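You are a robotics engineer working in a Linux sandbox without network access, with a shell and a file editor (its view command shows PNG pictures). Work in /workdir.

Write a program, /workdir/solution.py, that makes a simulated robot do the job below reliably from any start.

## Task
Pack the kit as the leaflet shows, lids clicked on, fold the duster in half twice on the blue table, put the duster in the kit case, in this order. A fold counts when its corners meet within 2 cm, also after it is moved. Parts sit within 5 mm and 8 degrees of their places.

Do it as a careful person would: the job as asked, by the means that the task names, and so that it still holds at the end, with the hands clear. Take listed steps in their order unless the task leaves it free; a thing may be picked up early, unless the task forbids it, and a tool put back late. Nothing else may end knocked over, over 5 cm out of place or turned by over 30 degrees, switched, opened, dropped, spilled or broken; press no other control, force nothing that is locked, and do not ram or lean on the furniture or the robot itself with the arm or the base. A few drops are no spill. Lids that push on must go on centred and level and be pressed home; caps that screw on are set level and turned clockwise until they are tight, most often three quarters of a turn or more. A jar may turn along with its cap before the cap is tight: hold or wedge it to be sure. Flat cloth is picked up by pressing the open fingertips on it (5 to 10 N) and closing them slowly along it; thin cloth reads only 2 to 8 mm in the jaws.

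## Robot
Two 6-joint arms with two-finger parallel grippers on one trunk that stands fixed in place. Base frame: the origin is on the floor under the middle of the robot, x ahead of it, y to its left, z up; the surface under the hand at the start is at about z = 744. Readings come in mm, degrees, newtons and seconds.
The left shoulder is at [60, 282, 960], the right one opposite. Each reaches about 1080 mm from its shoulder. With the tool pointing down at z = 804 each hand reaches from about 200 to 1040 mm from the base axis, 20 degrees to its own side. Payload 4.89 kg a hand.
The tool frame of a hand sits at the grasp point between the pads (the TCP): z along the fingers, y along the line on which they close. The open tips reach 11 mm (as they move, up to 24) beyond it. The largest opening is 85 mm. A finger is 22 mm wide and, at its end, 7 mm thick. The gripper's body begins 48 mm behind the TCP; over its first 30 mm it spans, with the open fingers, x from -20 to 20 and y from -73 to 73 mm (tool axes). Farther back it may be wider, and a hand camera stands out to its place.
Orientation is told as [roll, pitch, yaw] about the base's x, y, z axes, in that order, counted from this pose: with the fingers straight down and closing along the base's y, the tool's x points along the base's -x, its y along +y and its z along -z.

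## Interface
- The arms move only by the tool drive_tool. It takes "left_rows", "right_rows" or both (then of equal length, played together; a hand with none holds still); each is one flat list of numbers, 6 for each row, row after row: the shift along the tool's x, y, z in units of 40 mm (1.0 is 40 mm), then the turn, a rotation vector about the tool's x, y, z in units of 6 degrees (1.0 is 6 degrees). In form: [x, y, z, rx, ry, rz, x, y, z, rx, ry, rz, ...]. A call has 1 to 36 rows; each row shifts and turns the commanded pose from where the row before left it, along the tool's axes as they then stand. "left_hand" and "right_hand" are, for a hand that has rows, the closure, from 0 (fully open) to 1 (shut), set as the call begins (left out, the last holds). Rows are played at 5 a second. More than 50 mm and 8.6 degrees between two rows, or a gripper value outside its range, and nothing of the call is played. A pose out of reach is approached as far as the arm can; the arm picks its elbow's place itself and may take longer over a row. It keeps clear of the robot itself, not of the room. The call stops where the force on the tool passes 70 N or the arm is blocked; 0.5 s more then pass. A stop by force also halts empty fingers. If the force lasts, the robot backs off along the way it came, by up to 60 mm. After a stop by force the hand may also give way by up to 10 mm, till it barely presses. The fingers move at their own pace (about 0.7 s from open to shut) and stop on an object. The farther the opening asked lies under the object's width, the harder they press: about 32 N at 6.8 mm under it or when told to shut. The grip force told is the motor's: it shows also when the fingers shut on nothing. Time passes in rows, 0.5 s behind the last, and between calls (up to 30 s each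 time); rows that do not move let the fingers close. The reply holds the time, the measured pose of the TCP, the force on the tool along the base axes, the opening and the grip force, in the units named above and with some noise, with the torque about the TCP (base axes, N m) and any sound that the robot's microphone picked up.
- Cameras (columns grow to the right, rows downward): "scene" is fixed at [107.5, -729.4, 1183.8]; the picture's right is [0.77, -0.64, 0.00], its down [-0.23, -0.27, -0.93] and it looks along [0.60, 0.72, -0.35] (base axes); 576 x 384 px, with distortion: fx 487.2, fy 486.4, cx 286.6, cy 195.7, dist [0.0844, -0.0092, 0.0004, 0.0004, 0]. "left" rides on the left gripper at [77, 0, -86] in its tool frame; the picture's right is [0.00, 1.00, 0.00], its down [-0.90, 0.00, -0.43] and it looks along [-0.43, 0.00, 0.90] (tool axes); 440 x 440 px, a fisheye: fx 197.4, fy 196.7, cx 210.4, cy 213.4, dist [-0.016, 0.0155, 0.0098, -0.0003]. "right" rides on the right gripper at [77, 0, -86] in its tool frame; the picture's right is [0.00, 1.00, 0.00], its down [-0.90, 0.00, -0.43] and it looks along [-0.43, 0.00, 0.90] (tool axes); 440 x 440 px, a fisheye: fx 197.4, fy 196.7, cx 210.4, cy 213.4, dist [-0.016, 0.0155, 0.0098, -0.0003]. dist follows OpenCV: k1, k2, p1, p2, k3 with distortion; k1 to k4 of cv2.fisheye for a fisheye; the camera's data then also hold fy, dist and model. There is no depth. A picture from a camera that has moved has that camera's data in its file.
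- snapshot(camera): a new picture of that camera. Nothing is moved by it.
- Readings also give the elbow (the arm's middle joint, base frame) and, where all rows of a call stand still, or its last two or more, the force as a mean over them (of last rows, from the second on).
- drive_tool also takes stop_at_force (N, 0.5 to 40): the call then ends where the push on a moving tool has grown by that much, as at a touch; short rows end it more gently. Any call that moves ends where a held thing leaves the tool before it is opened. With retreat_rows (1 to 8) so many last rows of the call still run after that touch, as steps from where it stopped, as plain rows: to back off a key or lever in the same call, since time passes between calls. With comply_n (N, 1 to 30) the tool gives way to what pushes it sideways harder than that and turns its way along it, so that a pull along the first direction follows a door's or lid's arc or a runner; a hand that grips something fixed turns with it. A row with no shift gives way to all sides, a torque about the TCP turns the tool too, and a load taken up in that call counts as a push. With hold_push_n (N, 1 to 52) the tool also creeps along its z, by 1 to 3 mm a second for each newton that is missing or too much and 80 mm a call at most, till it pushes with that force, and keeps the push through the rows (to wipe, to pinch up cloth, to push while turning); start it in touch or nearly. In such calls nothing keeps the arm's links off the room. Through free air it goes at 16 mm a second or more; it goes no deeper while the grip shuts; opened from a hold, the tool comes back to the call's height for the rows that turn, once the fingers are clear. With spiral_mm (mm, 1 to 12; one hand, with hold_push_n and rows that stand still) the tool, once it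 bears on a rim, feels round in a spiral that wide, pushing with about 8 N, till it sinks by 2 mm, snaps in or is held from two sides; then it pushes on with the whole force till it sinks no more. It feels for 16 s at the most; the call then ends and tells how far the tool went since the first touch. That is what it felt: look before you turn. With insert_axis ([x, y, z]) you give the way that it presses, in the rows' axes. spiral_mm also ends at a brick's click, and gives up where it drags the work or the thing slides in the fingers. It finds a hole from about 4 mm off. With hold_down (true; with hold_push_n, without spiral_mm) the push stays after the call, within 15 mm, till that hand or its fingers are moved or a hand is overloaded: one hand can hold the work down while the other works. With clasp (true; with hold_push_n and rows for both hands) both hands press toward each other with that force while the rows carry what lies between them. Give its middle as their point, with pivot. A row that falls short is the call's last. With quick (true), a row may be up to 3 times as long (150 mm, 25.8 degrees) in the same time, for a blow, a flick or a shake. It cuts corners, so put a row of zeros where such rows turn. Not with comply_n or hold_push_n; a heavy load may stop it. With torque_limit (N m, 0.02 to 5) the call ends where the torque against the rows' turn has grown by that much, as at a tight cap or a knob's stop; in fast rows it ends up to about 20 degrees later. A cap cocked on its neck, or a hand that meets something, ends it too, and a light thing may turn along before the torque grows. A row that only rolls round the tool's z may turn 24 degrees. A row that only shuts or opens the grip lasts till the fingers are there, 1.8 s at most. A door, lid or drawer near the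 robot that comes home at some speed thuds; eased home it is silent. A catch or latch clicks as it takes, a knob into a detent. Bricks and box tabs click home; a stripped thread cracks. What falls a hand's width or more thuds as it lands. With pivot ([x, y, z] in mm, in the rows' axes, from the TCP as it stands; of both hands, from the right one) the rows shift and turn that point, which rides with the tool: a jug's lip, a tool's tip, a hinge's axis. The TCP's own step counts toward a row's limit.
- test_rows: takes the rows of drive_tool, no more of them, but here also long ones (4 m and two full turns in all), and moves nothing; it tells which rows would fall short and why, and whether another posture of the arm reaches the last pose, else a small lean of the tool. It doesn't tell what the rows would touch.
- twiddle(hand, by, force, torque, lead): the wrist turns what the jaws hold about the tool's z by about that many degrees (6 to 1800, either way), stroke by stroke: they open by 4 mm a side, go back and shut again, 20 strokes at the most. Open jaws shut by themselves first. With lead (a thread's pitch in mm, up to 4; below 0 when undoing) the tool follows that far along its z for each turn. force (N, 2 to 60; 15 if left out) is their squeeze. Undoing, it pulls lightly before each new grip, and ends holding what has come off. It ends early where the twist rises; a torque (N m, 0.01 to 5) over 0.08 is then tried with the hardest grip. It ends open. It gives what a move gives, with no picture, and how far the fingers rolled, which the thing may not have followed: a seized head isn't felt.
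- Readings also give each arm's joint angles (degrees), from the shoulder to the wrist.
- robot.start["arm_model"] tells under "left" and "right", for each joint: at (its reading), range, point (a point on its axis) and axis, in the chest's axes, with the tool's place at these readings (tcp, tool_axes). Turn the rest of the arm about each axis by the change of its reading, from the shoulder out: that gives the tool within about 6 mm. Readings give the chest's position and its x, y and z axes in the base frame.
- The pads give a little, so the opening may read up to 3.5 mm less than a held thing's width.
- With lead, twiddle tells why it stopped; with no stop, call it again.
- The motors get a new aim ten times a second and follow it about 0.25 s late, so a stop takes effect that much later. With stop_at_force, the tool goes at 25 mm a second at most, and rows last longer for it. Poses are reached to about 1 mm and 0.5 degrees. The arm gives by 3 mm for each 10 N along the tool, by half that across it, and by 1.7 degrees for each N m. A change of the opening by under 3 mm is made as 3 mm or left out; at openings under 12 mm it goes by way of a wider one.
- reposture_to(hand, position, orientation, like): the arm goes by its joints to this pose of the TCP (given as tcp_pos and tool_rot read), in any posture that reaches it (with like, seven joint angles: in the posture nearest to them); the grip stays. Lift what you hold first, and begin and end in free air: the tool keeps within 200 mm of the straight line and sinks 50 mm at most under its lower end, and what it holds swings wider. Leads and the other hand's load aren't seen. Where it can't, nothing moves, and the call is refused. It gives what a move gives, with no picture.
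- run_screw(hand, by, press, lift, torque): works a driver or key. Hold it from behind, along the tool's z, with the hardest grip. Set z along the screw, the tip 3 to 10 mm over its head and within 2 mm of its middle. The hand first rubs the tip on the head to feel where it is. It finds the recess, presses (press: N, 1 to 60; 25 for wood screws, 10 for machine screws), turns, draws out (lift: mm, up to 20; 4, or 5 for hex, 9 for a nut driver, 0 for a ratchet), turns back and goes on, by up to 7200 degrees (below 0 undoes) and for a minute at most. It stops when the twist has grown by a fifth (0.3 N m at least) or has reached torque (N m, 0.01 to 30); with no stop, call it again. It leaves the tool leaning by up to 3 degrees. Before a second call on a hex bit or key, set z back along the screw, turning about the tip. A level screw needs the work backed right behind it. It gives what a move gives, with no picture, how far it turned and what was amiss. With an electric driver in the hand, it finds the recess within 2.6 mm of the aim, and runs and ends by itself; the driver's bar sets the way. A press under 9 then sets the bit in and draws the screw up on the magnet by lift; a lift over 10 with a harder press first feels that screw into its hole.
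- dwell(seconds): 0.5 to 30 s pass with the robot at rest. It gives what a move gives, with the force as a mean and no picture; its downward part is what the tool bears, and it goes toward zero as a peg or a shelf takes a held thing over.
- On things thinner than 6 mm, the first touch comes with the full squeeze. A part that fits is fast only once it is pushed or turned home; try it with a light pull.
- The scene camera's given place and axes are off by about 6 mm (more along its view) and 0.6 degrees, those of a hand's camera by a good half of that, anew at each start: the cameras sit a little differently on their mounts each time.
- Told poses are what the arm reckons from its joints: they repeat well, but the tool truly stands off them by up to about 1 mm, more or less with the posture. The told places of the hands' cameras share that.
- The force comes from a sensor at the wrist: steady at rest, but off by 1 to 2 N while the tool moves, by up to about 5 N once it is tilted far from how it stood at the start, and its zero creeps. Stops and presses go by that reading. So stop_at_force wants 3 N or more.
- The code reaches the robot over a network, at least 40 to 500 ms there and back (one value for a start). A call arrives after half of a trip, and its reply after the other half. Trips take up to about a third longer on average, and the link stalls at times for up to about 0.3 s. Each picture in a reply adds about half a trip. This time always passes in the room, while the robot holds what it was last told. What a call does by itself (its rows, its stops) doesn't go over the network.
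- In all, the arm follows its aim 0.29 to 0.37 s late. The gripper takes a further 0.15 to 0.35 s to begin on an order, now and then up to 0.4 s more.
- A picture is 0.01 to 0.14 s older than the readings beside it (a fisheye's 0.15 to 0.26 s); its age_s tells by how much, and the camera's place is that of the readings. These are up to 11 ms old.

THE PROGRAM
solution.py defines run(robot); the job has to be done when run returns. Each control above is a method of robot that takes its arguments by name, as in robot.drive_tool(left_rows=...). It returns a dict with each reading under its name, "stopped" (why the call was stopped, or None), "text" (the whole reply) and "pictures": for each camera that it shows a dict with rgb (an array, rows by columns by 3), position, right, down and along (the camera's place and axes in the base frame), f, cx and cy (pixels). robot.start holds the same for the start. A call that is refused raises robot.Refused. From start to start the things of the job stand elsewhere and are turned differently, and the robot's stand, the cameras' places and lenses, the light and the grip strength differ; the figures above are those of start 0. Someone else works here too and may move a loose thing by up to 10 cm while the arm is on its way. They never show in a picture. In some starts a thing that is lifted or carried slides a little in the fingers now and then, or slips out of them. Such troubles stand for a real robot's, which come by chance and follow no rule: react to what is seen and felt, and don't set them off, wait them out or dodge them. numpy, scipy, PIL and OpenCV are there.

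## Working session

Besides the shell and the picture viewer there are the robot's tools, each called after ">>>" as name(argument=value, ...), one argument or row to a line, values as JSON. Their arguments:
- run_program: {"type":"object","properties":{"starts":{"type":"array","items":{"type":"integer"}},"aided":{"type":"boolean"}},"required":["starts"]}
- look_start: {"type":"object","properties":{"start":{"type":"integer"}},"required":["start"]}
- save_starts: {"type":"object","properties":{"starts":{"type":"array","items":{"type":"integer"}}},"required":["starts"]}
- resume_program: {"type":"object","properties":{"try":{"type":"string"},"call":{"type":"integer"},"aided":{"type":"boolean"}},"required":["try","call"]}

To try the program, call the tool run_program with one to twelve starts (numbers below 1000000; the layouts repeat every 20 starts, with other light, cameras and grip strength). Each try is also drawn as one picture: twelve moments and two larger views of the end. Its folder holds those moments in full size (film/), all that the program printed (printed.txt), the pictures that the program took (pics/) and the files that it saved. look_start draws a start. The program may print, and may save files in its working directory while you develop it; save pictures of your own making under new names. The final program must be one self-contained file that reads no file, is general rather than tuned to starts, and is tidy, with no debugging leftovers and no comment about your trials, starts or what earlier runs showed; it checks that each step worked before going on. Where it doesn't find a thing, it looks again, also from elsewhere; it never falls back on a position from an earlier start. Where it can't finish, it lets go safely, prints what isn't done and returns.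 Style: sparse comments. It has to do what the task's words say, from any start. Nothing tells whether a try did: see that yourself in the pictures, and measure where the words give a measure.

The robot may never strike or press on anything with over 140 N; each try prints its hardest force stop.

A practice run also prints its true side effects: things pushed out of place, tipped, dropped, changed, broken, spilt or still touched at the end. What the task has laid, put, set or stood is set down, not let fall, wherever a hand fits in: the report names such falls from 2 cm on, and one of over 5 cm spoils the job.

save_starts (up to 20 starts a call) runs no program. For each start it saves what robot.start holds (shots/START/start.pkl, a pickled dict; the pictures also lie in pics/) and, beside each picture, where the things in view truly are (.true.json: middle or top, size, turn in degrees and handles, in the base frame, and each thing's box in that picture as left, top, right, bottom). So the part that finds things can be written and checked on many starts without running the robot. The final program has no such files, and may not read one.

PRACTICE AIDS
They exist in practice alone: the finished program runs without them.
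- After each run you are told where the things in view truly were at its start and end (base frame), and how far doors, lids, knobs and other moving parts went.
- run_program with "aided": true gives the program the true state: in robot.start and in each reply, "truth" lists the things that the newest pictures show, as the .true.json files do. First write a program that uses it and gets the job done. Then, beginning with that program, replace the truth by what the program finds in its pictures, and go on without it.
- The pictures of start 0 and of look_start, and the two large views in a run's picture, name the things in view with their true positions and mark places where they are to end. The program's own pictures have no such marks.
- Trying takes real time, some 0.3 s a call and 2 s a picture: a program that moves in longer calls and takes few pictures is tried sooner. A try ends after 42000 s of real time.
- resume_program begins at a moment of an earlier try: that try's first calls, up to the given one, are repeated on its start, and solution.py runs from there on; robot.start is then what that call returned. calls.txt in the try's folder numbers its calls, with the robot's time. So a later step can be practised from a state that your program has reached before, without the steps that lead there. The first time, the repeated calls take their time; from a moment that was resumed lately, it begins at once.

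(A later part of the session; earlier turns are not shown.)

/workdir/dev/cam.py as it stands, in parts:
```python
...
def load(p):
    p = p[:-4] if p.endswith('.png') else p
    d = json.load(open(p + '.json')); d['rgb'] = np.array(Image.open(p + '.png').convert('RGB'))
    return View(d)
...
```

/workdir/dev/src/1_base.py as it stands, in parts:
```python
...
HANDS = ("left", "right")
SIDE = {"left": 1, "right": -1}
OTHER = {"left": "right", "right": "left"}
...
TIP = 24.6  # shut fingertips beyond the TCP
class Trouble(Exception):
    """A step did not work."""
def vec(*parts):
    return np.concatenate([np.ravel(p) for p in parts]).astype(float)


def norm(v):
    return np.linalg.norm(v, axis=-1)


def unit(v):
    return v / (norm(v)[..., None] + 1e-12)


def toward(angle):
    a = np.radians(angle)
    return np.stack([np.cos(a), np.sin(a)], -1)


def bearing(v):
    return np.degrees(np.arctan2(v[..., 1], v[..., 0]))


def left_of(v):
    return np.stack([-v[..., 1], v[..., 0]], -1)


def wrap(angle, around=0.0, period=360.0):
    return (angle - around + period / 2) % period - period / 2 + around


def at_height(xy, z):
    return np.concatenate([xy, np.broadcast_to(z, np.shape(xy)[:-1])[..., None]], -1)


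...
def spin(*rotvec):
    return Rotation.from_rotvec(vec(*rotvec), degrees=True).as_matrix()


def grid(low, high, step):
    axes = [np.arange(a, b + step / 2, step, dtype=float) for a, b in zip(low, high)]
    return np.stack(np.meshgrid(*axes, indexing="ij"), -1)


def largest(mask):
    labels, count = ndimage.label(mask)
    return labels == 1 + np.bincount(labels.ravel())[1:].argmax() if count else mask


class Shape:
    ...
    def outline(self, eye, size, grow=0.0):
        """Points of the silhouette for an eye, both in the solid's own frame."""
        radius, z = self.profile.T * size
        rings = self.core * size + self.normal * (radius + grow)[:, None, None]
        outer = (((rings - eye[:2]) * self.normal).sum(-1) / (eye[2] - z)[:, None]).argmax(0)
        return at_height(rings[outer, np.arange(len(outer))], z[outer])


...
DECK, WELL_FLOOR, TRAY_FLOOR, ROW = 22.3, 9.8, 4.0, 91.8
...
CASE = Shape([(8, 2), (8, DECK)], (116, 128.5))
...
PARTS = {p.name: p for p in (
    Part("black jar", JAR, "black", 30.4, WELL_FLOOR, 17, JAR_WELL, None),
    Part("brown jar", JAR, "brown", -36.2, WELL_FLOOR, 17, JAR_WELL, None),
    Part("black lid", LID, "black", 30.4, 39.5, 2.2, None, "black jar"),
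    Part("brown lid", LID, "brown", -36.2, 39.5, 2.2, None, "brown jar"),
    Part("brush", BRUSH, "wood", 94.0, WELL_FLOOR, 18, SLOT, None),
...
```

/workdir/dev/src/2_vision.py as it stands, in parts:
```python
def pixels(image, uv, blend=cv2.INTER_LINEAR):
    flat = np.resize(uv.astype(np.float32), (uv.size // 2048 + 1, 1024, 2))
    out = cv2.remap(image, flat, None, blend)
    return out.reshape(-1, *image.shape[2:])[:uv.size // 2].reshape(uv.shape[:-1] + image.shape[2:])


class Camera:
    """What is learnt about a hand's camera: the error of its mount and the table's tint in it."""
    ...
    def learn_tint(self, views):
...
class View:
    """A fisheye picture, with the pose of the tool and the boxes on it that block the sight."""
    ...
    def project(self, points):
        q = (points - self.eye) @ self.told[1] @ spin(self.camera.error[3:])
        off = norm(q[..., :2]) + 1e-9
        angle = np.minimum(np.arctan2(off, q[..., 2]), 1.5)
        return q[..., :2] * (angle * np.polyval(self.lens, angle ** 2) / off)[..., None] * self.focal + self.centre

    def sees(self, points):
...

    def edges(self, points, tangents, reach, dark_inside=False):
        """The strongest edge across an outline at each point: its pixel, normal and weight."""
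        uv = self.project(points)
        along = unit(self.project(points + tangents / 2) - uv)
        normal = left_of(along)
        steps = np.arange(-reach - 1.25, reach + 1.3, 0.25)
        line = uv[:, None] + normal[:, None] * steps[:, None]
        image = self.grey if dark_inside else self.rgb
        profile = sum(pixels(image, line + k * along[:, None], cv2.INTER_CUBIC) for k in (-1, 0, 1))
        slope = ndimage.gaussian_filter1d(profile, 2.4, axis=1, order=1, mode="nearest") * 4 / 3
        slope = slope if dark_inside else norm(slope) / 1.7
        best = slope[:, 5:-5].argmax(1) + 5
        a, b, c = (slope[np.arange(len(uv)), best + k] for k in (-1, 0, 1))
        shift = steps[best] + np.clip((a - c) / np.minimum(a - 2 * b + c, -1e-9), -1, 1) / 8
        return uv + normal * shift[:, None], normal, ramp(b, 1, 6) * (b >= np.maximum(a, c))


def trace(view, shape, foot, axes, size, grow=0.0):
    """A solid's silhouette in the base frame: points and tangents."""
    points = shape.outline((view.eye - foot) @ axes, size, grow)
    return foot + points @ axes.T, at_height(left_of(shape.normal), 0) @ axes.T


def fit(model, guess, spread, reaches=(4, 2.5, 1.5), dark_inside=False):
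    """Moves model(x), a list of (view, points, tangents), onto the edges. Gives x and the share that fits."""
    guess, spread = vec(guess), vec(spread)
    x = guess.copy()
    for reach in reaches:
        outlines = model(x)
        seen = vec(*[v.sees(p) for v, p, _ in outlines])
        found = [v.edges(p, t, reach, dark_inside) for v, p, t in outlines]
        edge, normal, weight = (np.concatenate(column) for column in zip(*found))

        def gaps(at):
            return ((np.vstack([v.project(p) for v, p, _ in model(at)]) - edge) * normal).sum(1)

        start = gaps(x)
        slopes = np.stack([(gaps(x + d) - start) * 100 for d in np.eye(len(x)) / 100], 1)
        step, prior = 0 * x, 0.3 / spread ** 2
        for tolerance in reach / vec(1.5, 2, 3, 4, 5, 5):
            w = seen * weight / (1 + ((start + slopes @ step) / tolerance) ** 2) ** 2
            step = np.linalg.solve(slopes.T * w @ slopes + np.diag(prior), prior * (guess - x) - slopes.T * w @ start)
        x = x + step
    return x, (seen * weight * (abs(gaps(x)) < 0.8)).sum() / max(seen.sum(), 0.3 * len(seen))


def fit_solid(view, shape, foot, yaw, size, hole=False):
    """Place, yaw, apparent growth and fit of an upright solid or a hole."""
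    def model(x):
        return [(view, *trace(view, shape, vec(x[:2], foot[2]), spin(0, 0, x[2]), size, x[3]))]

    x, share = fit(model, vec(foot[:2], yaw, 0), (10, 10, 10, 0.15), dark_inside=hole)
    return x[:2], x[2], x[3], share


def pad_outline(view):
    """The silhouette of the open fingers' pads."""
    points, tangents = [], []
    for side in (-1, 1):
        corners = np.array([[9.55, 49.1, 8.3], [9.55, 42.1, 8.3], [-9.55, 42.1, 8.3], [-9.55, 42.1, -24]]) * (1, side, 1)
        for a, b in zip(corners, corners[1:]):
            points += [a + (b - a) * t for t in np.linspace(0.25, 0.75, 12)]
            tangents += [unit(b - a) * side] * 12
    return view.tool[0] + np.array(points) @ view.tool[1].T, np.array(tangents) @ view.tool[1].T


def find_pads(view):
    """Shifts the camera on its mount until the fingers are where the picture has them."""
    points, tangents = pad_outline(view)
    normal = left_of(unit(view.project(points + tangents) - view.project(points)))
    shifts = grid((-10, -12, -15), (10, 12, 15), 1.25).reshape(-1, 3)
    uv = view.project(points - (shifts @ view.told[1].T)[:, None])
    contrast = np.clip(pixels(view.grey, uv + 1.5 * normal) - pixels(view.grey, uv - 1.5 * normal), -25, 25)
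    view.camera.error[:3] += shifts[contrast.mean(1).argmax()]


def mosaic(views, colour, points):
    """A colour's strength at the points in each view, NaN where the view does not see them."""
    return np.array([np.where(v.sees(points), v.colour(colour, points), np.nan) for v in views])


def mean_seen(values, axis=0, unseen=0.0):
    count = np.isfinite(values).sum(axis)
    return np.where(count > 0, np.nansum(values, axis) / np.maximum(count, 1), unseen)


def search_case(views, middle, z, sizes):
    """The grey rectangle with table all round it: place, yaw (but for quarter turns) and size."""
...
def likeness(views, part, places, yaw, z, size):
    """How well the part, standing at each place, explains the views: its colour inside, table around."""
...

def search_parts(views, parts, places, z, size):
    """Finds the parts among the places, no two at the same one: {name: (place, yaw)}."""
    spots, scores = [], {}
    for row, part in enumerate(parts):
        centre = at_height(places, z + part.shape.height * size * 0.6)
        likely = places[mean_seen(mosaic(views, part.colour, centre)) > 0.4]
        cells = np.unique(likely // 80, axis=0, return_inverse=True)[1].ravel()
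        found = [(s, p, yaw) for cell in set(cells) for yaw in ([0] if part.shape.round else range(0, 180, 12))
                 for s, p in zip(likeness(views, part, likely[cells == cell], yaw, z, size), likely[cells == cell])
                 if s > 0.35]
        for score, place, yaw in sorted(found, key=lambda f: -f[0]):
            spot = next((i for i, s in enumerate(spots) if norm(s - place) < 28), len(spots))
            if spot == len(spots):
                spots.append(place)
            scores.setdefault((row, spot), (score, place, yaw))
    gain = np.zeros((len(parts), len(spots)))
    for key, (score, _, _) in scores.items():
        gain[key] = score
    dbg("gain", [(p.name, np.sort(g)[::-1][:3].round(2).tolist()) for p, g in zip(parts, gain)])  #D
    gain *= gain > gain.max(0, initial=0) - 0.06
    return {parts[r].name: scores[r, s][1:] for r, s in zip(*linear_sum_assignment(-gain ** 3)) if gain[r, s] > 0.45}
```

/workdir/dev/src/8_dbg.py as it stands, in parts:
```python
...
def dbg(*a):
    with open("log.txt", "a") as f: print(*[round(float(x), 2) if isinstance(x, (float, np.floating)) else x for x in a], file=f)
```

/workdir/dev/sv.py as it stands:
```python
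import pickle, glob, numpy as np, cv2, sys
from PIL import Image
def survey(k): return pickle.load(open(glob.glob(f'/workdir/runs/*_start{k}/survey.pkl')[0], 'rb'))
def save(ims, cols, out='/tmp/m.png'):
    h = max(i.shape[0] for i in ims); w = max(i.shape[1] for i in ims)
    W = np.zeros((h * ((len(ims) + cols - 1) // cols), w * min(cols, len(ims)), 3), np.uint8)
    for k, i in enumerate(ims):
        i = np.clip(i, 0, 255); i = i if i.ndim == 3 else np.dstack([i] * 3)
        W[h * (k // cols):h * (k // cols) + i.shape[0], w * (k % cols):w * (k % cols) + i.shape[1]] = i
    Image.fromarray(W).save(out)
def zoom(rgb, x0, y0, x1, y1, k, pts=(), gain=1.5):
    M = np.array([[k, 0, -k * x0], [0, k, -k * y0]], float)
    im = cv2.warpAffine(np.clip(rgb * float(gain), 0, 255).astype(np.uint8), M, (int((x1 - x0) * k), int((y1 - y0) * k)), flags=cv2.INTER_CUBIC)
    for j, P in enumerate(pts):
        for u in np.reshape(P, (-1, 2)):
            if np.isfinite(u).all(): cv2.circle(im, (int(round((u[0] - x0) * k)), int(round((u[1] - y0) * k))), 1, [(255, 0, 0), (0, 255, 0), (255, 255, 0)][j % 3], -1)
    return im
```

```bash
cd /workdir/dev && cat t1.py t2.py t3.py | cut -c1-260; python3 - <<'E'
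import pickle
s=pickle.load(open('/workdir/shots/0/start.pkl','rb'))
print(s.keys()); print(s['arm_model']['left'])
for i in range(0,20,3):
    s=pickle.load(open(f'/workdir/shots/{i}/start.pkl','rb')); print(s['left_tcp_pos'],s['right_tcp_pos'],s['left_tool_rot'])
E
grep -h -i -E "stopped" ../runs/*/log.txt | cut -c1-300 | tail -3
```

```text
import sys; sys.path.insert(0,'/workdir/dev')
from sv import *
from vis import *
np.set_printoptions(precision=2, suppress=True, linewidth=200)
def calib(k, freef=True, show=None):
    S=survey(k); T=S['T']; c=T['kit case']; s=c['size'][0]/248; a=np.radians(c['yaw']); ex=vec(np.cos(a),np.sin(a)); ey=vec(-ex[1],ex[0]); zt=T['blue table_top']['top'][2]
    fix=np.zeros(7); Vs=[View(d['pic'],fix) for d in S['D'] if d['tag'] in('case','wells')]
    x=vec([vec(vec(c['centre'][:2])+s*(u*ex+92*ey),r*s) for u,r in((-96,17.5),(-35.7,23),(31,23))],zt+22*s,fix)
    def model(x):
        R=[ring(x[3*i:3*i+2],x[3*i+2],x[9]) for i in range(3)]
        return np.vstack([r[0] for r in R]),np.vstack([r[1] for r in R])
    L=[np.log(v.rgb.mean(2)+5) for v in Vs]
    for reach in (8,5,3,2,1.5):
        E=[find_edges(v,l,*model(x),reach) for v,l in zip(Vs,[v.rgb.mean(2) for v in Vs])]
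        def res(x):
            fix[:]=x[10:]; P=model(x)[0]
            return vec(*[((v.project(P)-e)*n).sum(1)*np.clip(w/np.median(w),0,1) for v,(e,n,w) in zip(Vs,E)], x[10:13]/30, x[13:16]/3, x[16]*(.01 if freef else 100), np.full(100,(x[9]-zt-22.3*s)*.05))
        r=least_squares(res,x,loss='cauchy',f_scale=reach/6); x=r.x; e=res(x)
    W=x[:9].reshape(3,3); d=W[:,:2]-c['centre'][:2]
    print(k,'s%.3f'%s,c['size'],'fix',fix,'mad %.2f'%np.median(abs(e)),'deck %.1f'%((x[9]-zt)/s),'u',d@ex/s,'v',d@ey/s,'r',W[:,2]/s)
    if show is not None:
        for v,(e,n,w) in zip(Vs,E):
            u=v.project(vec(W[1,:2],x[9])); show.append(zoom(v.rgb,u[0]-60,u[1]-60,u[0]+60,u[1]+60,3,[v.project(model(x)[0]),e],2))
    return fix.copy(),x
if __name__=='__main__':
    ims=[]
    for k in range(20,28):
        calib(k,True,ims if k==23 else None); calib(k,False)
    save(ims,5)
from t1 import *
def fingers(g):
    yin,zt,hw,sl,y0=g; P=[];T=[]
    for sg in (-1,1):
        C=np.array([[hw,sg*(yin+7),zt],[hw,sg*yin,zt],[-hw,sg*yin,zt],[-hw,sg*(yin+sl),zt-32]])+[0,y0,0]
        for a,b,n in zip(C[:-1],C[1:],(8,10,14)):
            P+=[a+(b-a)*t for t in np.linspace(.25,.75,n)]; T+=[unit(b-a)*sg]*n
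    return np.array(P),np.array(T)
ims=[];FX=pickle.load(open('fx.pkl','rb'))
for k in range(20,28):
    fix=FX[k]; S=survey(k); st=S['start']
    v0=View(st['pictures']['right']); Rt=rot(st['right_tool_rot']); pt=vec(st['right_tcp_pos'])
    mR=Rt.T@v0.R0; mc=Rt.T@(v0.c0-pt)
    v=View(st['pictures']['right'],fix); v.c0=mc; v.R0=mR
    img=np.percentile([d['pic']['rgb'].mean(2) for d in S['D'] if d['hand']=='right'],70,axis=0).astype(np.float32)
    g=vec(42.5,8,10,0,0)
    for reach in (5,3,2,1.5):
        e,n,w=find_edges(v,img,*fingers(g),reach)
        f=lambda g: vec(((v.project(fingers(g)[0])-e)*n).sum(1)*(w>0))
        g=least_squares(f,g,loss='cauchy',f_scale=reach/5).x
    print('   fingers',g,'%.2f'%np.median(abs(f(g))), [d['w'] for d in S['D'] if d['hand']=='right'][:1])
    ims.append(zoom(np.dstack([img]*3),110,230,320,310,4,[v.project(fingers(g)[0]),e],1.5))
save(ims[:2],2)
from t1 import *
FX=pickle.load(open('fx.pkl','rb')); ims=[]
names = ['black cream jar', 'brown cream jar', 'black jar lid', 'brown jar lid', 'suede brush', 'cleaner bottle', 'bottle cap']
st={n:[] for n in names+['kit case','duster','label']}; tabs=[]
for k in range(20,28):
    S=survey(k); T=S['T']; zt=T['blue table_top']['top'][2]; s=T['kit case']['size'][0]/248
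    #.array(T[n]['size'])/s).round(1).tolist() for n in names[1::2]+names[4::2]])
    best={}
    for d in S['D']:
        v=View(d['pic'],FX[k] if d['hand']=='right' else None); L=np.log(cv2.GaussianBlur(v.rgb,(0,0),1)+8)
        Y,X=np.mgrid[:440,:440]; ok=(np.hypot(X-210,Y-213)<195)&(Y<232); bl=2*L[...,2]-L[...,0]-L[...,1]; m=ok&(bl>np.percentile(bl[ok],85)-.2); t=np.median(L[m],0); tabs.append(vec(np.exp(t)-8,t[2]-t[0],t[2]-t[1]))
        for n in names+['kit case','duster']:
            c=vec(T[n]['centre']); 
            if n=='cleaner bottle': c[2]=zt+60*s
            elif n in names: c[2]=T[n]['foot_top_z'][1]-2
            u=v.project(c)
            if np.linalg.norm(u-v.o)<190 and u[1]<235 and np.linalg.norm(c-v.c)<480:
                l=pixels(L,u[None,None])[0,0]-t; st[n].append([l[0]-l[2],l[1]-(l[0]+l[2])/2,l[1]])
                if n in names and d['hand']=='right':
                    e=c-v.c; q=np.hypot(*e[:2])/np.linalg.norm(e)**2
                    if q>best.get(n,(0,))[0]: best[n]=(q,v,vec(T[n]['centre']))
    print(k,*[np.percentile([t for t,d in zip(tabs[-len(S['D']):],S['D']) if d['hand']==h],[0,100],axis=0).T[[1,3,4]].round(2).tolist() for h in ('left','right')])
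    if k in (22,26):
        for n in names:
            if n in best:
                q,v,c=best[n]; a=unit(c-v.c); r=unit(np.cross(a,Z)); up=np.cross(r,a); g=np.arange(-55,55,.5)
                ims.append(np.sqrt(np.clip(v.sample(c+g[None,:,None]*r-g[:,None,None]*up),0,255)/255)*290)
            else: ims.append(np.zeros((220,220,3)))
print('table',np.percentile(tabs,[0,50,100],axis=0))
for n in st:
    if st[n]: print(n,len(st[n]),*np.percentile(st[n],[2,15,50,85,98],axis=0).T)
save(ims,7)
dict_keys(['stopped', 'text', 'time', 'left_tcp_pos', 'left_tool_rot', 'left_force', 'left_ft_torque', 'left_gripper_width', 'left_finger_force', 'left_joint angles', 'left_elbow', 'right_tcp_pos', 'right_tool_rot', 'right_force', 'right_ft_torque', 'right_gripper_width', 'right_finger_force', 'right_joint angles', 'right_elbow', 'chest position', 'chest axes', 'pictures', 'arm_model'])
{'at': [-0.03, 2.55, 0.0, 95.6, 98.23, 89.99, 0.16], 'range': [[-170.0, 170.0], [-95.0, 112.0], [0.0, 0.0], [2.0, 164.0], [-66.0, 273.0], [-170.0, 170.0], [-175.0, 175.0]], 'point': [[60.0, 420.0, 0.0], [60.1, 282.0, 0.0], [60.1, 282.0, 0.0], [78.9, 413.0, 424.6], [467.0, 413.2, 369.0], [467.0, 286.2, 369.0], [567.2, 286.2, 269.2]], 'axis': [[0.0, 0.0, -1.0], [-0.0005, 1.0, 0.0], [0.0, 0.0, 0.0], [-0.0005, 1.0, 0.0], [0.0005, -1.0, 0.0], [1.0, 0.0005, 0.0015], [-0.0015, 0.0002, 1.0]], 'slides': [False, False, False, False, False, False, False], 'tcp': [567.4, 286.2, 127.1], 'tool_axes': [[-1.0, -0.0033, -0.0015], [-0.0033, 1.0, -0.0002], [0.0015, -0.0002, -1.0]]}
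[567.5, 286.1, 1087.1] [523.7, -199.7, 1060.6] [0.0, -0.1, 0.2]
[522.7, 202.1, 1025.4] [593.2, -254.2, 1020.4] [0.0, 0.0, 0.0]
[713.0, 324.6, 1012.0] [642.4, -268.7, 1032.0] [0.1, -0.1, 0.0]
[545.0, 131.6, 1002.7] [507.7, -399.7, 1066.2] [0.0, 0.1, 0.1]
[491.0, 427.6, 993.0] [611.9, -50.4, 989.1] [0.0, 0.0, 0.0]
[559.5, 34.6, 1065.2] [560.5, -519.3, 1048.9] [0.0, -0.1, 0.1]
[510.1, 418.2, 1080.9] [539.7, -151.2, 1039.4] [0.0, 0.0, 0.0]
524.2 [3.3] {'stop_at_force': 4} l [724.4, 217.9, 769.7] [-0.2, 0.1, -90.1] F[0.1, -0.5, 2.2] w33.9 g0 stopped in row 6 (left hand): the force on the tool changed by as much as was asked; the c
535.2 [4.3] {'stop_at_force': 4} l [639.2, 263.1, 1099.3] [0.2, -0.2, -90.0] F[-0.1, -2.7, -0.3] w2.3 g32 r [639.5, -3.3, 1100.3] [0.1, -0.4, 90.0] F[0.2, 2.8, -0.6] w2.3 g32 stopped in row 6 (left hand): the force on the tool changed by as much as was asked; the c
659.7 [3.2] {'stop_at_force': 3} l [657.1, 256.9, 774.6] [-20.0, 0.1, 0.2] F[1.0, -0.8, 0.6] w38.2 g0 stopped in row 6 (left hand): the force on the tool changed by as much as was asked; the c
```

```bash
cd /workdir/dev/src && python3 - <<'E'
import re
t=open('2_vision.py').read()
t=t.replace('''def trace(view, shape, foot, axes, size, grow=0.0):
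    """A solid's silhouette in the base frame: points and tangents."""
    points = shape.outline((view.eye - foot) @ axes, size, grow)
    return foot + points @ axes.T, at_height(left_of(shape.normal), 0) @ axes.T
''','''Outline = namedtuple("Outline", "view points tangents dark_inside")


def trace(view, shape, foot, yaw, size, grow=0.0):
    """The silhouette of a solid or the rim of a hole."""
    axes = spin(0, 0, yaw)
    points = shape.outline((view.eye - foot) @ axes, size, grow)
    return Outline(view, foot + points @ axes.T, at_height(left_of(shape.normal), 0) @ axes.T, shape.height == 0)
''')
t=t.replace('''def fit(model, guess, spread, reaches=(4, 2.5, 1.5), dark_inside=False):
    """Moves model(x), a list of (view, points, tangents), onto the edges. Gives x and the share that fits."""''','''def fit(model, guess, spread, reaches=(4, 2.5, 1.5)):
    """Moves model(x), a list of outlines, onto the pictures' edges. Gives x and the share that fits."""''')
t=t.replace('''        seen = vec(*[v.sees(p) for v, p, _ in outlines])
        found = [v.edges(p, t, reach, dark_inside) for v, p, t in outlines]
''','''        seen = vec(*[o.view.sees(o.points) for o in outlines])
        found = [o.view.edges(o.points, o.tangents, reach, o.dark_inside) for o in outlines]
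''')
t=t.replace("np.vstack([v.project(p) for v, p, _ in model(at)])","np.vstack([o.view.project(o.points) for o in model(at)])")
t=t.replace("def edges(self, points, tangents, reach, dark_inside=False)","def edges(self, points, tangents, reach, dark_inside)")
a=t.index('def fit_solid'); b=t.index('def pad_outline')
t=t[:a]+'''def fit_solid(view, shape, foot, yaw, size, reaches=(4, 2.5, 1.5)):
    """Place and yaw of an upright solid, and the share of its outline that fits."""
    x, share = fit(lambda x: [trace(view, shape, vec(x[:2], foot[2]), x[2], size, x[3])],
                   vec(foot[:2], yaw, 0), (10, 10, 10, 0.1), reaches)
    return x[:3], share


'''+t[b:]
t=t.replace("return view.tool[0] + np.array(points) @ view.tool[1].T, np.array(tangents) @ view.tool[1].T","tcp, axes = view.tool\n    return Outline(view, tcp + np.array(points) @ axes.T, np.array(tangents) @ axes.T, True)")
t=t.replace("    points, tangents = pad_outline(view)\n","    _, points, tangents, _ = pad_outline(view)\n")
a=t.index('def search_parts')
t=t[:a]+'''def best_match(views, part, places, z, size):
    """The part's likeliest place and yaw, and how likely it is."""
    yaws = [0] if part.shape.round else range(0, 180, 10)
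    scores = np.array([likeness(views, part, places, yaw, z, size) for yaw in yaws])
    turn, place = np.unravel_index(scores.argmax(), scores.shape)
    return vec(places[place], yaws[turn]), scores.max()


def search_parts(views, parts, places, z, size):
    """Finds the parts among the places, no two at the same one: {name: (x, y, yaw)}."""
    spots, matches = [], {}
    for row, part in enumerate(parts):
        centre = at_height(places, z + part.shape.height * size * 0.6)
        likely = places[mean_seen(mosaic(views, part.colour, centre)) > 0.3]
        cells = np.unique(likely // 80, axis=0, return_inverse=True)[1].ravel()
        found = [best_match(views, part, likely[cells == cell], z, size) for cell in set(cells)]
        for place, score in sorted(found, key=lambda f: -f[1]):
            spot = next((i for i, s in enumerate(spots) if norm(s - place[:2]) < 30), len(spots))
            if spot == len(spots):
                spots.append(place[:2])
            matches.setdefault((row, spot), (place, score))
    gain = np.zeros((len(parts), len(spots)))
    for key, (_, score) in matches.items():
        gain[key] = score * (score > 0.35)
    dbg("gain", [(p.name, np.sort(g)[::-1][:3].round(2).tolist()) for p, g in zip(parts, gain)])  #D
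    return {parts[r].name: matches[r, s][0] for r, s in zip(*linear_sum_assignment(-gain ** 2)) if gain[r, s]}
'''
open('2_vision.py','w').write(t)
E
cat > 3_motion.py <<'E'
# A pose is x, y, z of the shut fingertips, the yaw, and the fingers' lean toward x and y.
def frame(pose):
    axes = spin(pose[5], -pose[4], 0) @ spin(0, 0, pose[3]) @ np.diag([-1.0, 1.0, -1.0])
    return pose[:3] - axes[:, 2] * TIP, axes


def tip_gain(width):
    """How far the fingertips advance while they close from this width."""
    return TIP - 11 - 57 * (np.sqrt(1 - (width / 114 - 0.1045) ** 2) - 0.768)


def shoulder(hand):
    return vec(60, 420 * SIDE[hand], 960)


def heading(hand, xy):
    """The direction of the arm's plane with the wrist over this point."""
    way = xy[:2] - shoulder(hand)[:2]
    return bearing(way) + SIDE[hand] * np.degrees(np.arcsin(min(1, 134 / norm(way))))


def distance(hand, xy):
    return norm(xy[..., :2] - shoulder(hand)[:2])


def stretch_of(hand, pose):
    """The distance that upper arm and forearm have to span."""
    tcp, axes = frame(pose)
    wrist = tcp - axes[:, 2] * 242
    across = vec(left_of(toward(heading(hand, wrist))), 0)
    return norm(wrist - 100 * unit(np.cross(axes[:, 2], across)) + SIDE[hand] * 134 * across - shoulder(hand))


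def within_reach(hand, pose):
    """The pose, leaning outward as far as the arm needs it to."""
    pose = vec(pose)
    for _ in range(6):
        missing = stretch_of(hand, pose) - FULL_STRETCH
        if missing < 0.1:
            break
        pose[4:] += toward(heading(hand, pose)) * min(missing / 5, 8)
    return pose


def hand_boxes(width):
    """The gripper and its camera as boxes in the tool's frame."""
    half, end = width / 2, TIP - tip_gain(width)
    return [(vec(-11, half - 1, -15), vec(11, half + 9, end)), (vec(-11, -half - 9, -15), vec(11, 1 - half, end)),
            (vec(-14, half - 2, -30), vec(14, half + 24, end - 12)),
            (vec(-14, -half - 24, -30), vec(14, 2 - half, end - 12)), (vec(-45, -80, -100), vec(25, 80, -24))]


class Rig:
    """The two hands and their cameras."""

    def __init__(self, robot):
        self.robot, self.now = robot, robot.start
        self.cameras = {hand: Camera() for hand in HANDS}

    def tool(self, hand):
        turn = Rotation.from_euler("xyz", self.now[hand + "_tool_rot"], degrees=True).as_matrix()
        return vec(self.now[hand + "_tcp_pos"]), turn @ np.diag([-1.0, 1.0, -1.0])

    def pose(self, hand):
        tcp, axes = self.tool(hand)
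        lean = unit(axes[:2, 2]) * np.degrees(np.arccos(min(1, -axes[2, 2])))
        yaw = bearing(-spin(-lean[1], lean[0], 0) @ axes[:, 0])
        return vec(tcp + axes[:, 2] * TIP, wrap(yaw, heading(hand, tcp - axes[:, 2] * 242)), lean)

    def width(self, hand):
        return self.now[hand + "_gripper_width"]

    def force(self, hand):
        return vec(self.now.get(hand + "_mean force", self.now[hand + "_force"]))

    def view(self, hand, picture=None, held=()):
        picture = picture or self.robot.snapshot(camera=hand)["pictures"][hand]
        return View(picture, self.cameras[hand], self.tool(hand), hand_boxes(self.width(hand)) + list(held))

    def play(self, rows, grip=None, **options):
        """Plays the rows; tells whether a touch that was asked for ended them."""
        if grip is not None:
            options.update({hand + "_hand": float(np.clip(1 - grip / 85, 0, 1)) for hand in rows})
        for first in range(0, len(next(iter(rows.values()))), 36):
            part = {hand + "_rows": np.ravel(r[first:first + 36]).tolist() for hand, r in rows.items()}
            self.now = self.robot.drive_tool(**part, **options)
            if self.now["stopped"]:
                if "as was asked" not in self.now["text"]:
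                    raise Trouble(self.now["stopped"])
                return True
        return False

    def stay(self, hands, count, **options):
        self.play({hand: np.zeros((count, 6)) for hand in hands}, **options)

    def move(self, ways, step=45, turn=8, rest=0, **options):
        """Moves each hand through its poses, the hands in step with each other."""
        ways = {hand: np.vstack([self.pose(hand), way]) for hand, way in ways.items()}
        legs = np.diff(np.array(list(ways.values())), axis=1)
        counts = np.ceil(np.maximum(norm(legs[..., :3]) / step, norm(legs[..., 3:]) / turn).max(0) + 1e-6)
        for slower in (1, 1.3, 2, 4):
            times = vec(0, *[i + np.arange(1, n + 1) / n for i, n in enumerate(np.ceil(counts * slower))])
            rows = {}
            for hand, way in ways.items():
                poses = np.array([np.interp(times, range(len(way)), column) for column in way.T]).T
                frames = [frame(poses[0])] + [frame(within_reach(hand, p)) for p in poses[1:]]
                rows[hand] = np.array([vec((q - p) @ a / 40, Rotation.from_matrix(a.T @ b).as_rotvec(degrees=True) / 6)
                                       for (p, a), (q, b) in zip(frames, frames[1:] + frames[-1:] * rest)
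                                       ] + [np.zeros(6)] * max(rest - 1, 0))
            if all(norm(r[:, :3]).max() < 1.24 and norm(r[:, 3:]).max() < 1.42 for r in rows.values()):
                break
        touched = self.play(rows, **options)
        if not touched and any(norm(self.pose(hand)[:3] - way[-1, :3]) > 30 for hand, way in ways.items()):
            raise Trouble("a hand did not get where it was sent")
        return touched

    def shift(self, hands, by, **options):
        return self.move({hand: self.pose(hand) + vec(by, 0, 0, 0) for hand in hands}, **options)

    def rise(self, hands, z, **options):
        """Straight up to at least this height."""
        poses = {hand: self.pose(hand) for hand in hands}
        self.move({hand: vec(p[:2], max(p[2], z), p[3:]) for hand, p in poses.items()}, **options)
E
sed -i 's/^TIP = 24.6.*/&\nFULL_STRETCH = 811/' 1_base.py
python3 - <<'E'
t=open('/workdir/dev/src/3_motion.py').read()
t=t.replace('''                rows[hand] = np.array([vec((q - p) @ a / 40, Rotation.from_matrix(a.T @ b).as_rotvec(degrees=True) / 6)
                                       for (p, a), (q, b) in zip(frames, frames[1:] + frames[-1:] * rest)
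                                       ] + [np.zeros(6)] * max(rest - 1, 0))
''','''                frames += frames[-1:] * rest
                rows[hand] = np.array([vec((q - p) @ a / 40, Rotation.from_matrix(a.T @ b).as_rotvec(degrees=True) / 6)
                                       for (p, a), (q, b) in zip(frames, frames[1:])])
''')
open('/workdir/dev/src/3_motion.py','w').write(t)
E
cat > 4_room.py <<'E'
class Room:
    """Where the table, the case and the loose parts are."""

    def __init__(self, rig):
        self.rig, self.z, self.size = rig, 744.0, 1.0
        self.spots, self.packed = {}, []
        views = [rig.view(hand, rig.robot.start["pictures"][hand]) for hand in HANDS]
        for v in views:
            v.camera.learn_tint([v])
        self.find_table(views)

    def on_table(self, depth, sideways):
        return self.front + depth * self.inward + sideways * left_of(self.inward)

    def table_coordinates(self, xy):
        return (xy[..., :2] - self.front) @ np.stack([self.inward, left_of(self.inward)], 1)

    def in_case(self, *local):
        return self.case[:2] + spin(0, 0, self.case[2])[:2, :2] @ vec(*local) * self.size

    def case_coordinates(self, xy):
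        return (xy[..., :2] - self.case[:2]) @ spin(0, 0, self.case[2])[:2, :2]

    def gap_to_case(self, xy):
        return norm(np.maximum(abs(self.case_coordinates(xy)) - CASE.half * self.size, 0))

    def find_table(self, views):
        points = grid((100, -1100), (1500, 1100), 4)
        blue = mean_seen(mosaic(views, "table", at_height(points, self.z))) > 0.5
        top = largest(ndimage.binary_opening(blue, iterations=3))
        if top.sum() < 5000:
            raise Trouble("the blue table is not in view")
        centre, sides, angle = cv2.minAreaRect(points[top].astype(np.float32))
        self.inward = toward(wrap(angle, 0, 90))
        self.depth, self.length = sorted(sides)
        self.front = centre - self.inward * self.depth / 2

    def park(self, hand):
        home = vec(430, 640 * SIDE[hand], self.z + 310, 0, 0, 0)
        if norm(self.rig.pose(hand) - home) > 10:
            here = self.rig.pose(hand)
            self.rig.move({hand: [vec(here[:2], max(here[2], self.z + 200), here[3:]), home]})

    def overview(self, attempt=0):
        """Pictures of the whole table, from other places at each attempt."""
        views = []
        for depth, sideways in ((190, 500), (360, 330), (190, 160)):
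            depth, sideways = depth - 40 * (attempt % 3), sideways + 60 * (attempt % 2)
            self.rig.move({hand: vec(self.on_table(depth, sideways * SIDE[hand]), self.z + 270, 0, 0, 0)
                           for hand in HANDS}, grip=85, rest=1)
            views += [self.rig.view(hand) for hand in HANDS]
        return views

    def wells(self, view, case, size, z):
        """The rims of the wells that are still empty."""
        return [trace(view, p.well, vec(case[:2], z) + spin(0, 0, case[2]) @ vec(p.along, ROW, DECK) * size, case[2], size)
                for p in PARTS.values() if p.well and p.name not in self.packed]

    def calibrate(self, views, reaches):
        """Fits the case, the table's height and the cameras' mounts to the wells and the finger pads."""
        cameras = list(self.rig.cameras.values())

        def model(x):
            cameras[0].error, cameras[1].error = x[5:11], x[11:]
            return [o for v in views for o in self.wells(v, x[:3], x[3] / 100, x[4]) + [pad_outline(v)]]

        x, share = fit(model, vec(self.case, self.size * 100, self.z, *[c.error for c in cameras]),
                       (8, 8, 3, 3, 8) + 2 * (2, 2, 2, 0.4, 0.4, 0.4), reaches)
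        self.case, self.size, self.z = x[:3], x[3] / 100, x[4]
        dbg("calibrate", x, share)  #D
        return share

    def survey(self, attempt):
        views = self.overview(attempt)
        for camera in self.rig.cameras.values():
            own = [v for v in views if v.camera is camera]
            camera.error = np.zeros(6)
            camera.learn_tint(own)
            find_pads(own)
        found = search_case(views, self.on_table(self.depth / 2, 0), self.z + DECK, np.arange(0.9, 1.28, 0.04))
        self.size = found[3]
        self.case = max((vec(found[:2], found[2] + turn) for turn in (0, 90, 180, 270)), key=lambda case: fit(
            lambda x: [o for v in views for o in self.wells(v, x[:3], x[3] / 100, x[4])],
            vec(case, self.size * 100, self.z), (8, 8, 3, 3, 8), (6, 4, 2.5))[1])
        hand = self.packer = min(HANDS, key=lambda h: distance(h, self.case))
        self.calibrate(views, (6, 4, 2.5, 1.5))
        self.park(OTHER[hand])
        row, close = self.in_case(0, ROW - 20), []
        for turn in (-75, 0, 75):
            self.rig.move({hand: vec(row, self.z + 140, bearing(self.inward) + turn, 0, 0)}, rest=1)
            close.append(self.rig.view(hand))
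        self.calibrate(views + close, (5, 3, 2, 1.5, 1.5))
        if not self.track_case(close[1]):
            raise Trouble("the wells of the case were not found")
        self.find_table(views)
        self.find_parts(views)

    def track_case(self, view, reaches=(4, 2.5, 1.5)):
        case, share = fit(lambda x: self.wells(view, x, self.size, self.z) + [
            trace(view, CASE, vec(x[:2], self.z), x[2], self.size)], self.case, (3, 3, 1), reaches)
        dbg("track", case - self.case, share)  #D
        if share > 0.5:
            self.case = case
        return share > 0.5

    def find_parts(self, views):
        """Maps the bare table and the duster, and finds the loose parts."""
        cells = grid((0, -self.length / 2), (self.depth, self.length / 2), 3)
        self.cells = self.on_table(cells[..., :1], cells[..., 1:])
        points = at_height(self.cells, self.z)
        self.bare = np.nan_to_num(mosaic(views, "table", points)).max(0) > 0.5
        self.yellow = np.nan_to_num(mosaic(views, "yellow", points)).max(0) > 0.5
        other = ~self.bare & ~self.yellow & (self.gap_to_case(self.cells) > 3)
        bulky = ndimage.distance_transform_edt(ndimage.distance_transform_edt(other) < 15) < 17
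        core = (ndimage.distance_transform_edt(other) > 2) & ~bulky
        self.yellow &= ~self.bare
        loose = [p for p in PARTS.values() if p.name not in self.packed]
        self.spots = search_parts(views, loose, self.cells[core], self.z, self.size)
        dbg_parts(self, views)  #D
E
python3 - <<'E'
t=open('/workdir/dev/src/2_vision.py').read()
a=t.index('def find_pads'); b=t.index('def mosaic')
t=t[:a]+'''def find_pads(views):
    """Shifts the camera on its mount until the fingers are where its pictures have them."""
    view, points, tangents, _ = pad_outline(views[0])
    grey = np.mean([v.grey for v in views], 0)
    normal = left_of(unit(view.project(points + tangents) - view.project(points)))
    shifts = grid((-10, -12, -15), (10, 12, 15), 1.25).reshape(-1, 3)
    uv = view.project(points - (shifts @ view.told[1].T)[:, None])
    contrast = np.clip(pixels(grey, uv + 1.5 * normal) - pixels(grey, uv - 1.5 * normal), -25, 25)
    view.camera.error[:3] += shifts[contrast.mean(1).argmax()]


'''+t[b:]
open('/workdir/dev/src/2_vision.py','w').write(t)
E
grep -h "stopped in row" /workdir/runs/005*/printed.txt /workdir/runs/02*/calls.txt 2>/dev/null | head -3 | cut -c1-400; ls /workdir/runs/022_start0 /workdir/runs/005_start0; head -c 600 /workdir/runs/022_start0/calls.txt
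```

```text
287.8 [1.6] {'stop_at_force': 4} r [737.0, -177.7, 819.4] [0.4, 0.3, 65.8] F[1.0, 0.2, 1.4] w0.0 g22 stopped in row 6 (right hand): the force on the tool changed by as much as was asked; the commanded pose now lies on the row's line, as far along as the tool got
301.9 [1.7] {'stop_at_force': 4} r [676.5, -148.5, 819.3] [-0.2, -0.1, 65.8] F[0.2, -0.1, 0.7] w0.0 g22 stopped in row 6 (right hand): the force on the tool changed by as much as was asked; the commanded pose now lies on the row's line, as far along as the tool got
315.5 [1.8] {'stop_at_force': 4} r [624.1, -124.9, 870.4] [0.3, 0.2, 66.3] F[0.8, 0.3, 1.1] w0.0 g22 stopped in row 5 (right hand): the force on the tool changed by as much as was asked; the commanded pose now lies on the row's line, as far along as the tool got
/workdir/runs/005_start0:
calls.txt
film.png
printed.txt
solution.py

/workdir/runs/022_start0:
calls.txt
film
film.png
log.txt
pics
printed.txt
solution.py
top01.png
1 2.2 s drive_tool
2 5.4 s drive_tool
3 7.0 s drive_tool
4 8.2 s drive_tool
5 10.0 s drive_tool
6 11.4 s drive_tool
7 13.2 s drive_tool
8 13.3 s snapshot
9 15.0 s drive_tool
10 15.1 s snapshot
11 17.3 s drive_tool
12 34.7 s drive_tool
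13 34.8 s snapshot
14 35.9 s drive_tool
15 38.3 s drive_tool
16 39.8 s drive_tool
17 39.9 s snapshot
18 42.7 s drive_tool
19 44.3 s drive_tool
20 45.7 s drive_tool
21 47.5 s drive_tool
22 49.0 s drive_tool
23 51.4 s drive_tool
24 51.5 s snapshot
25 53.1 s drive_tool
26 53.2 s snapshot
27 55.5 s drive_tool
28 72.9 s drive_tool
29 73.0 s snapshot
30 74.0 s drive_to
```

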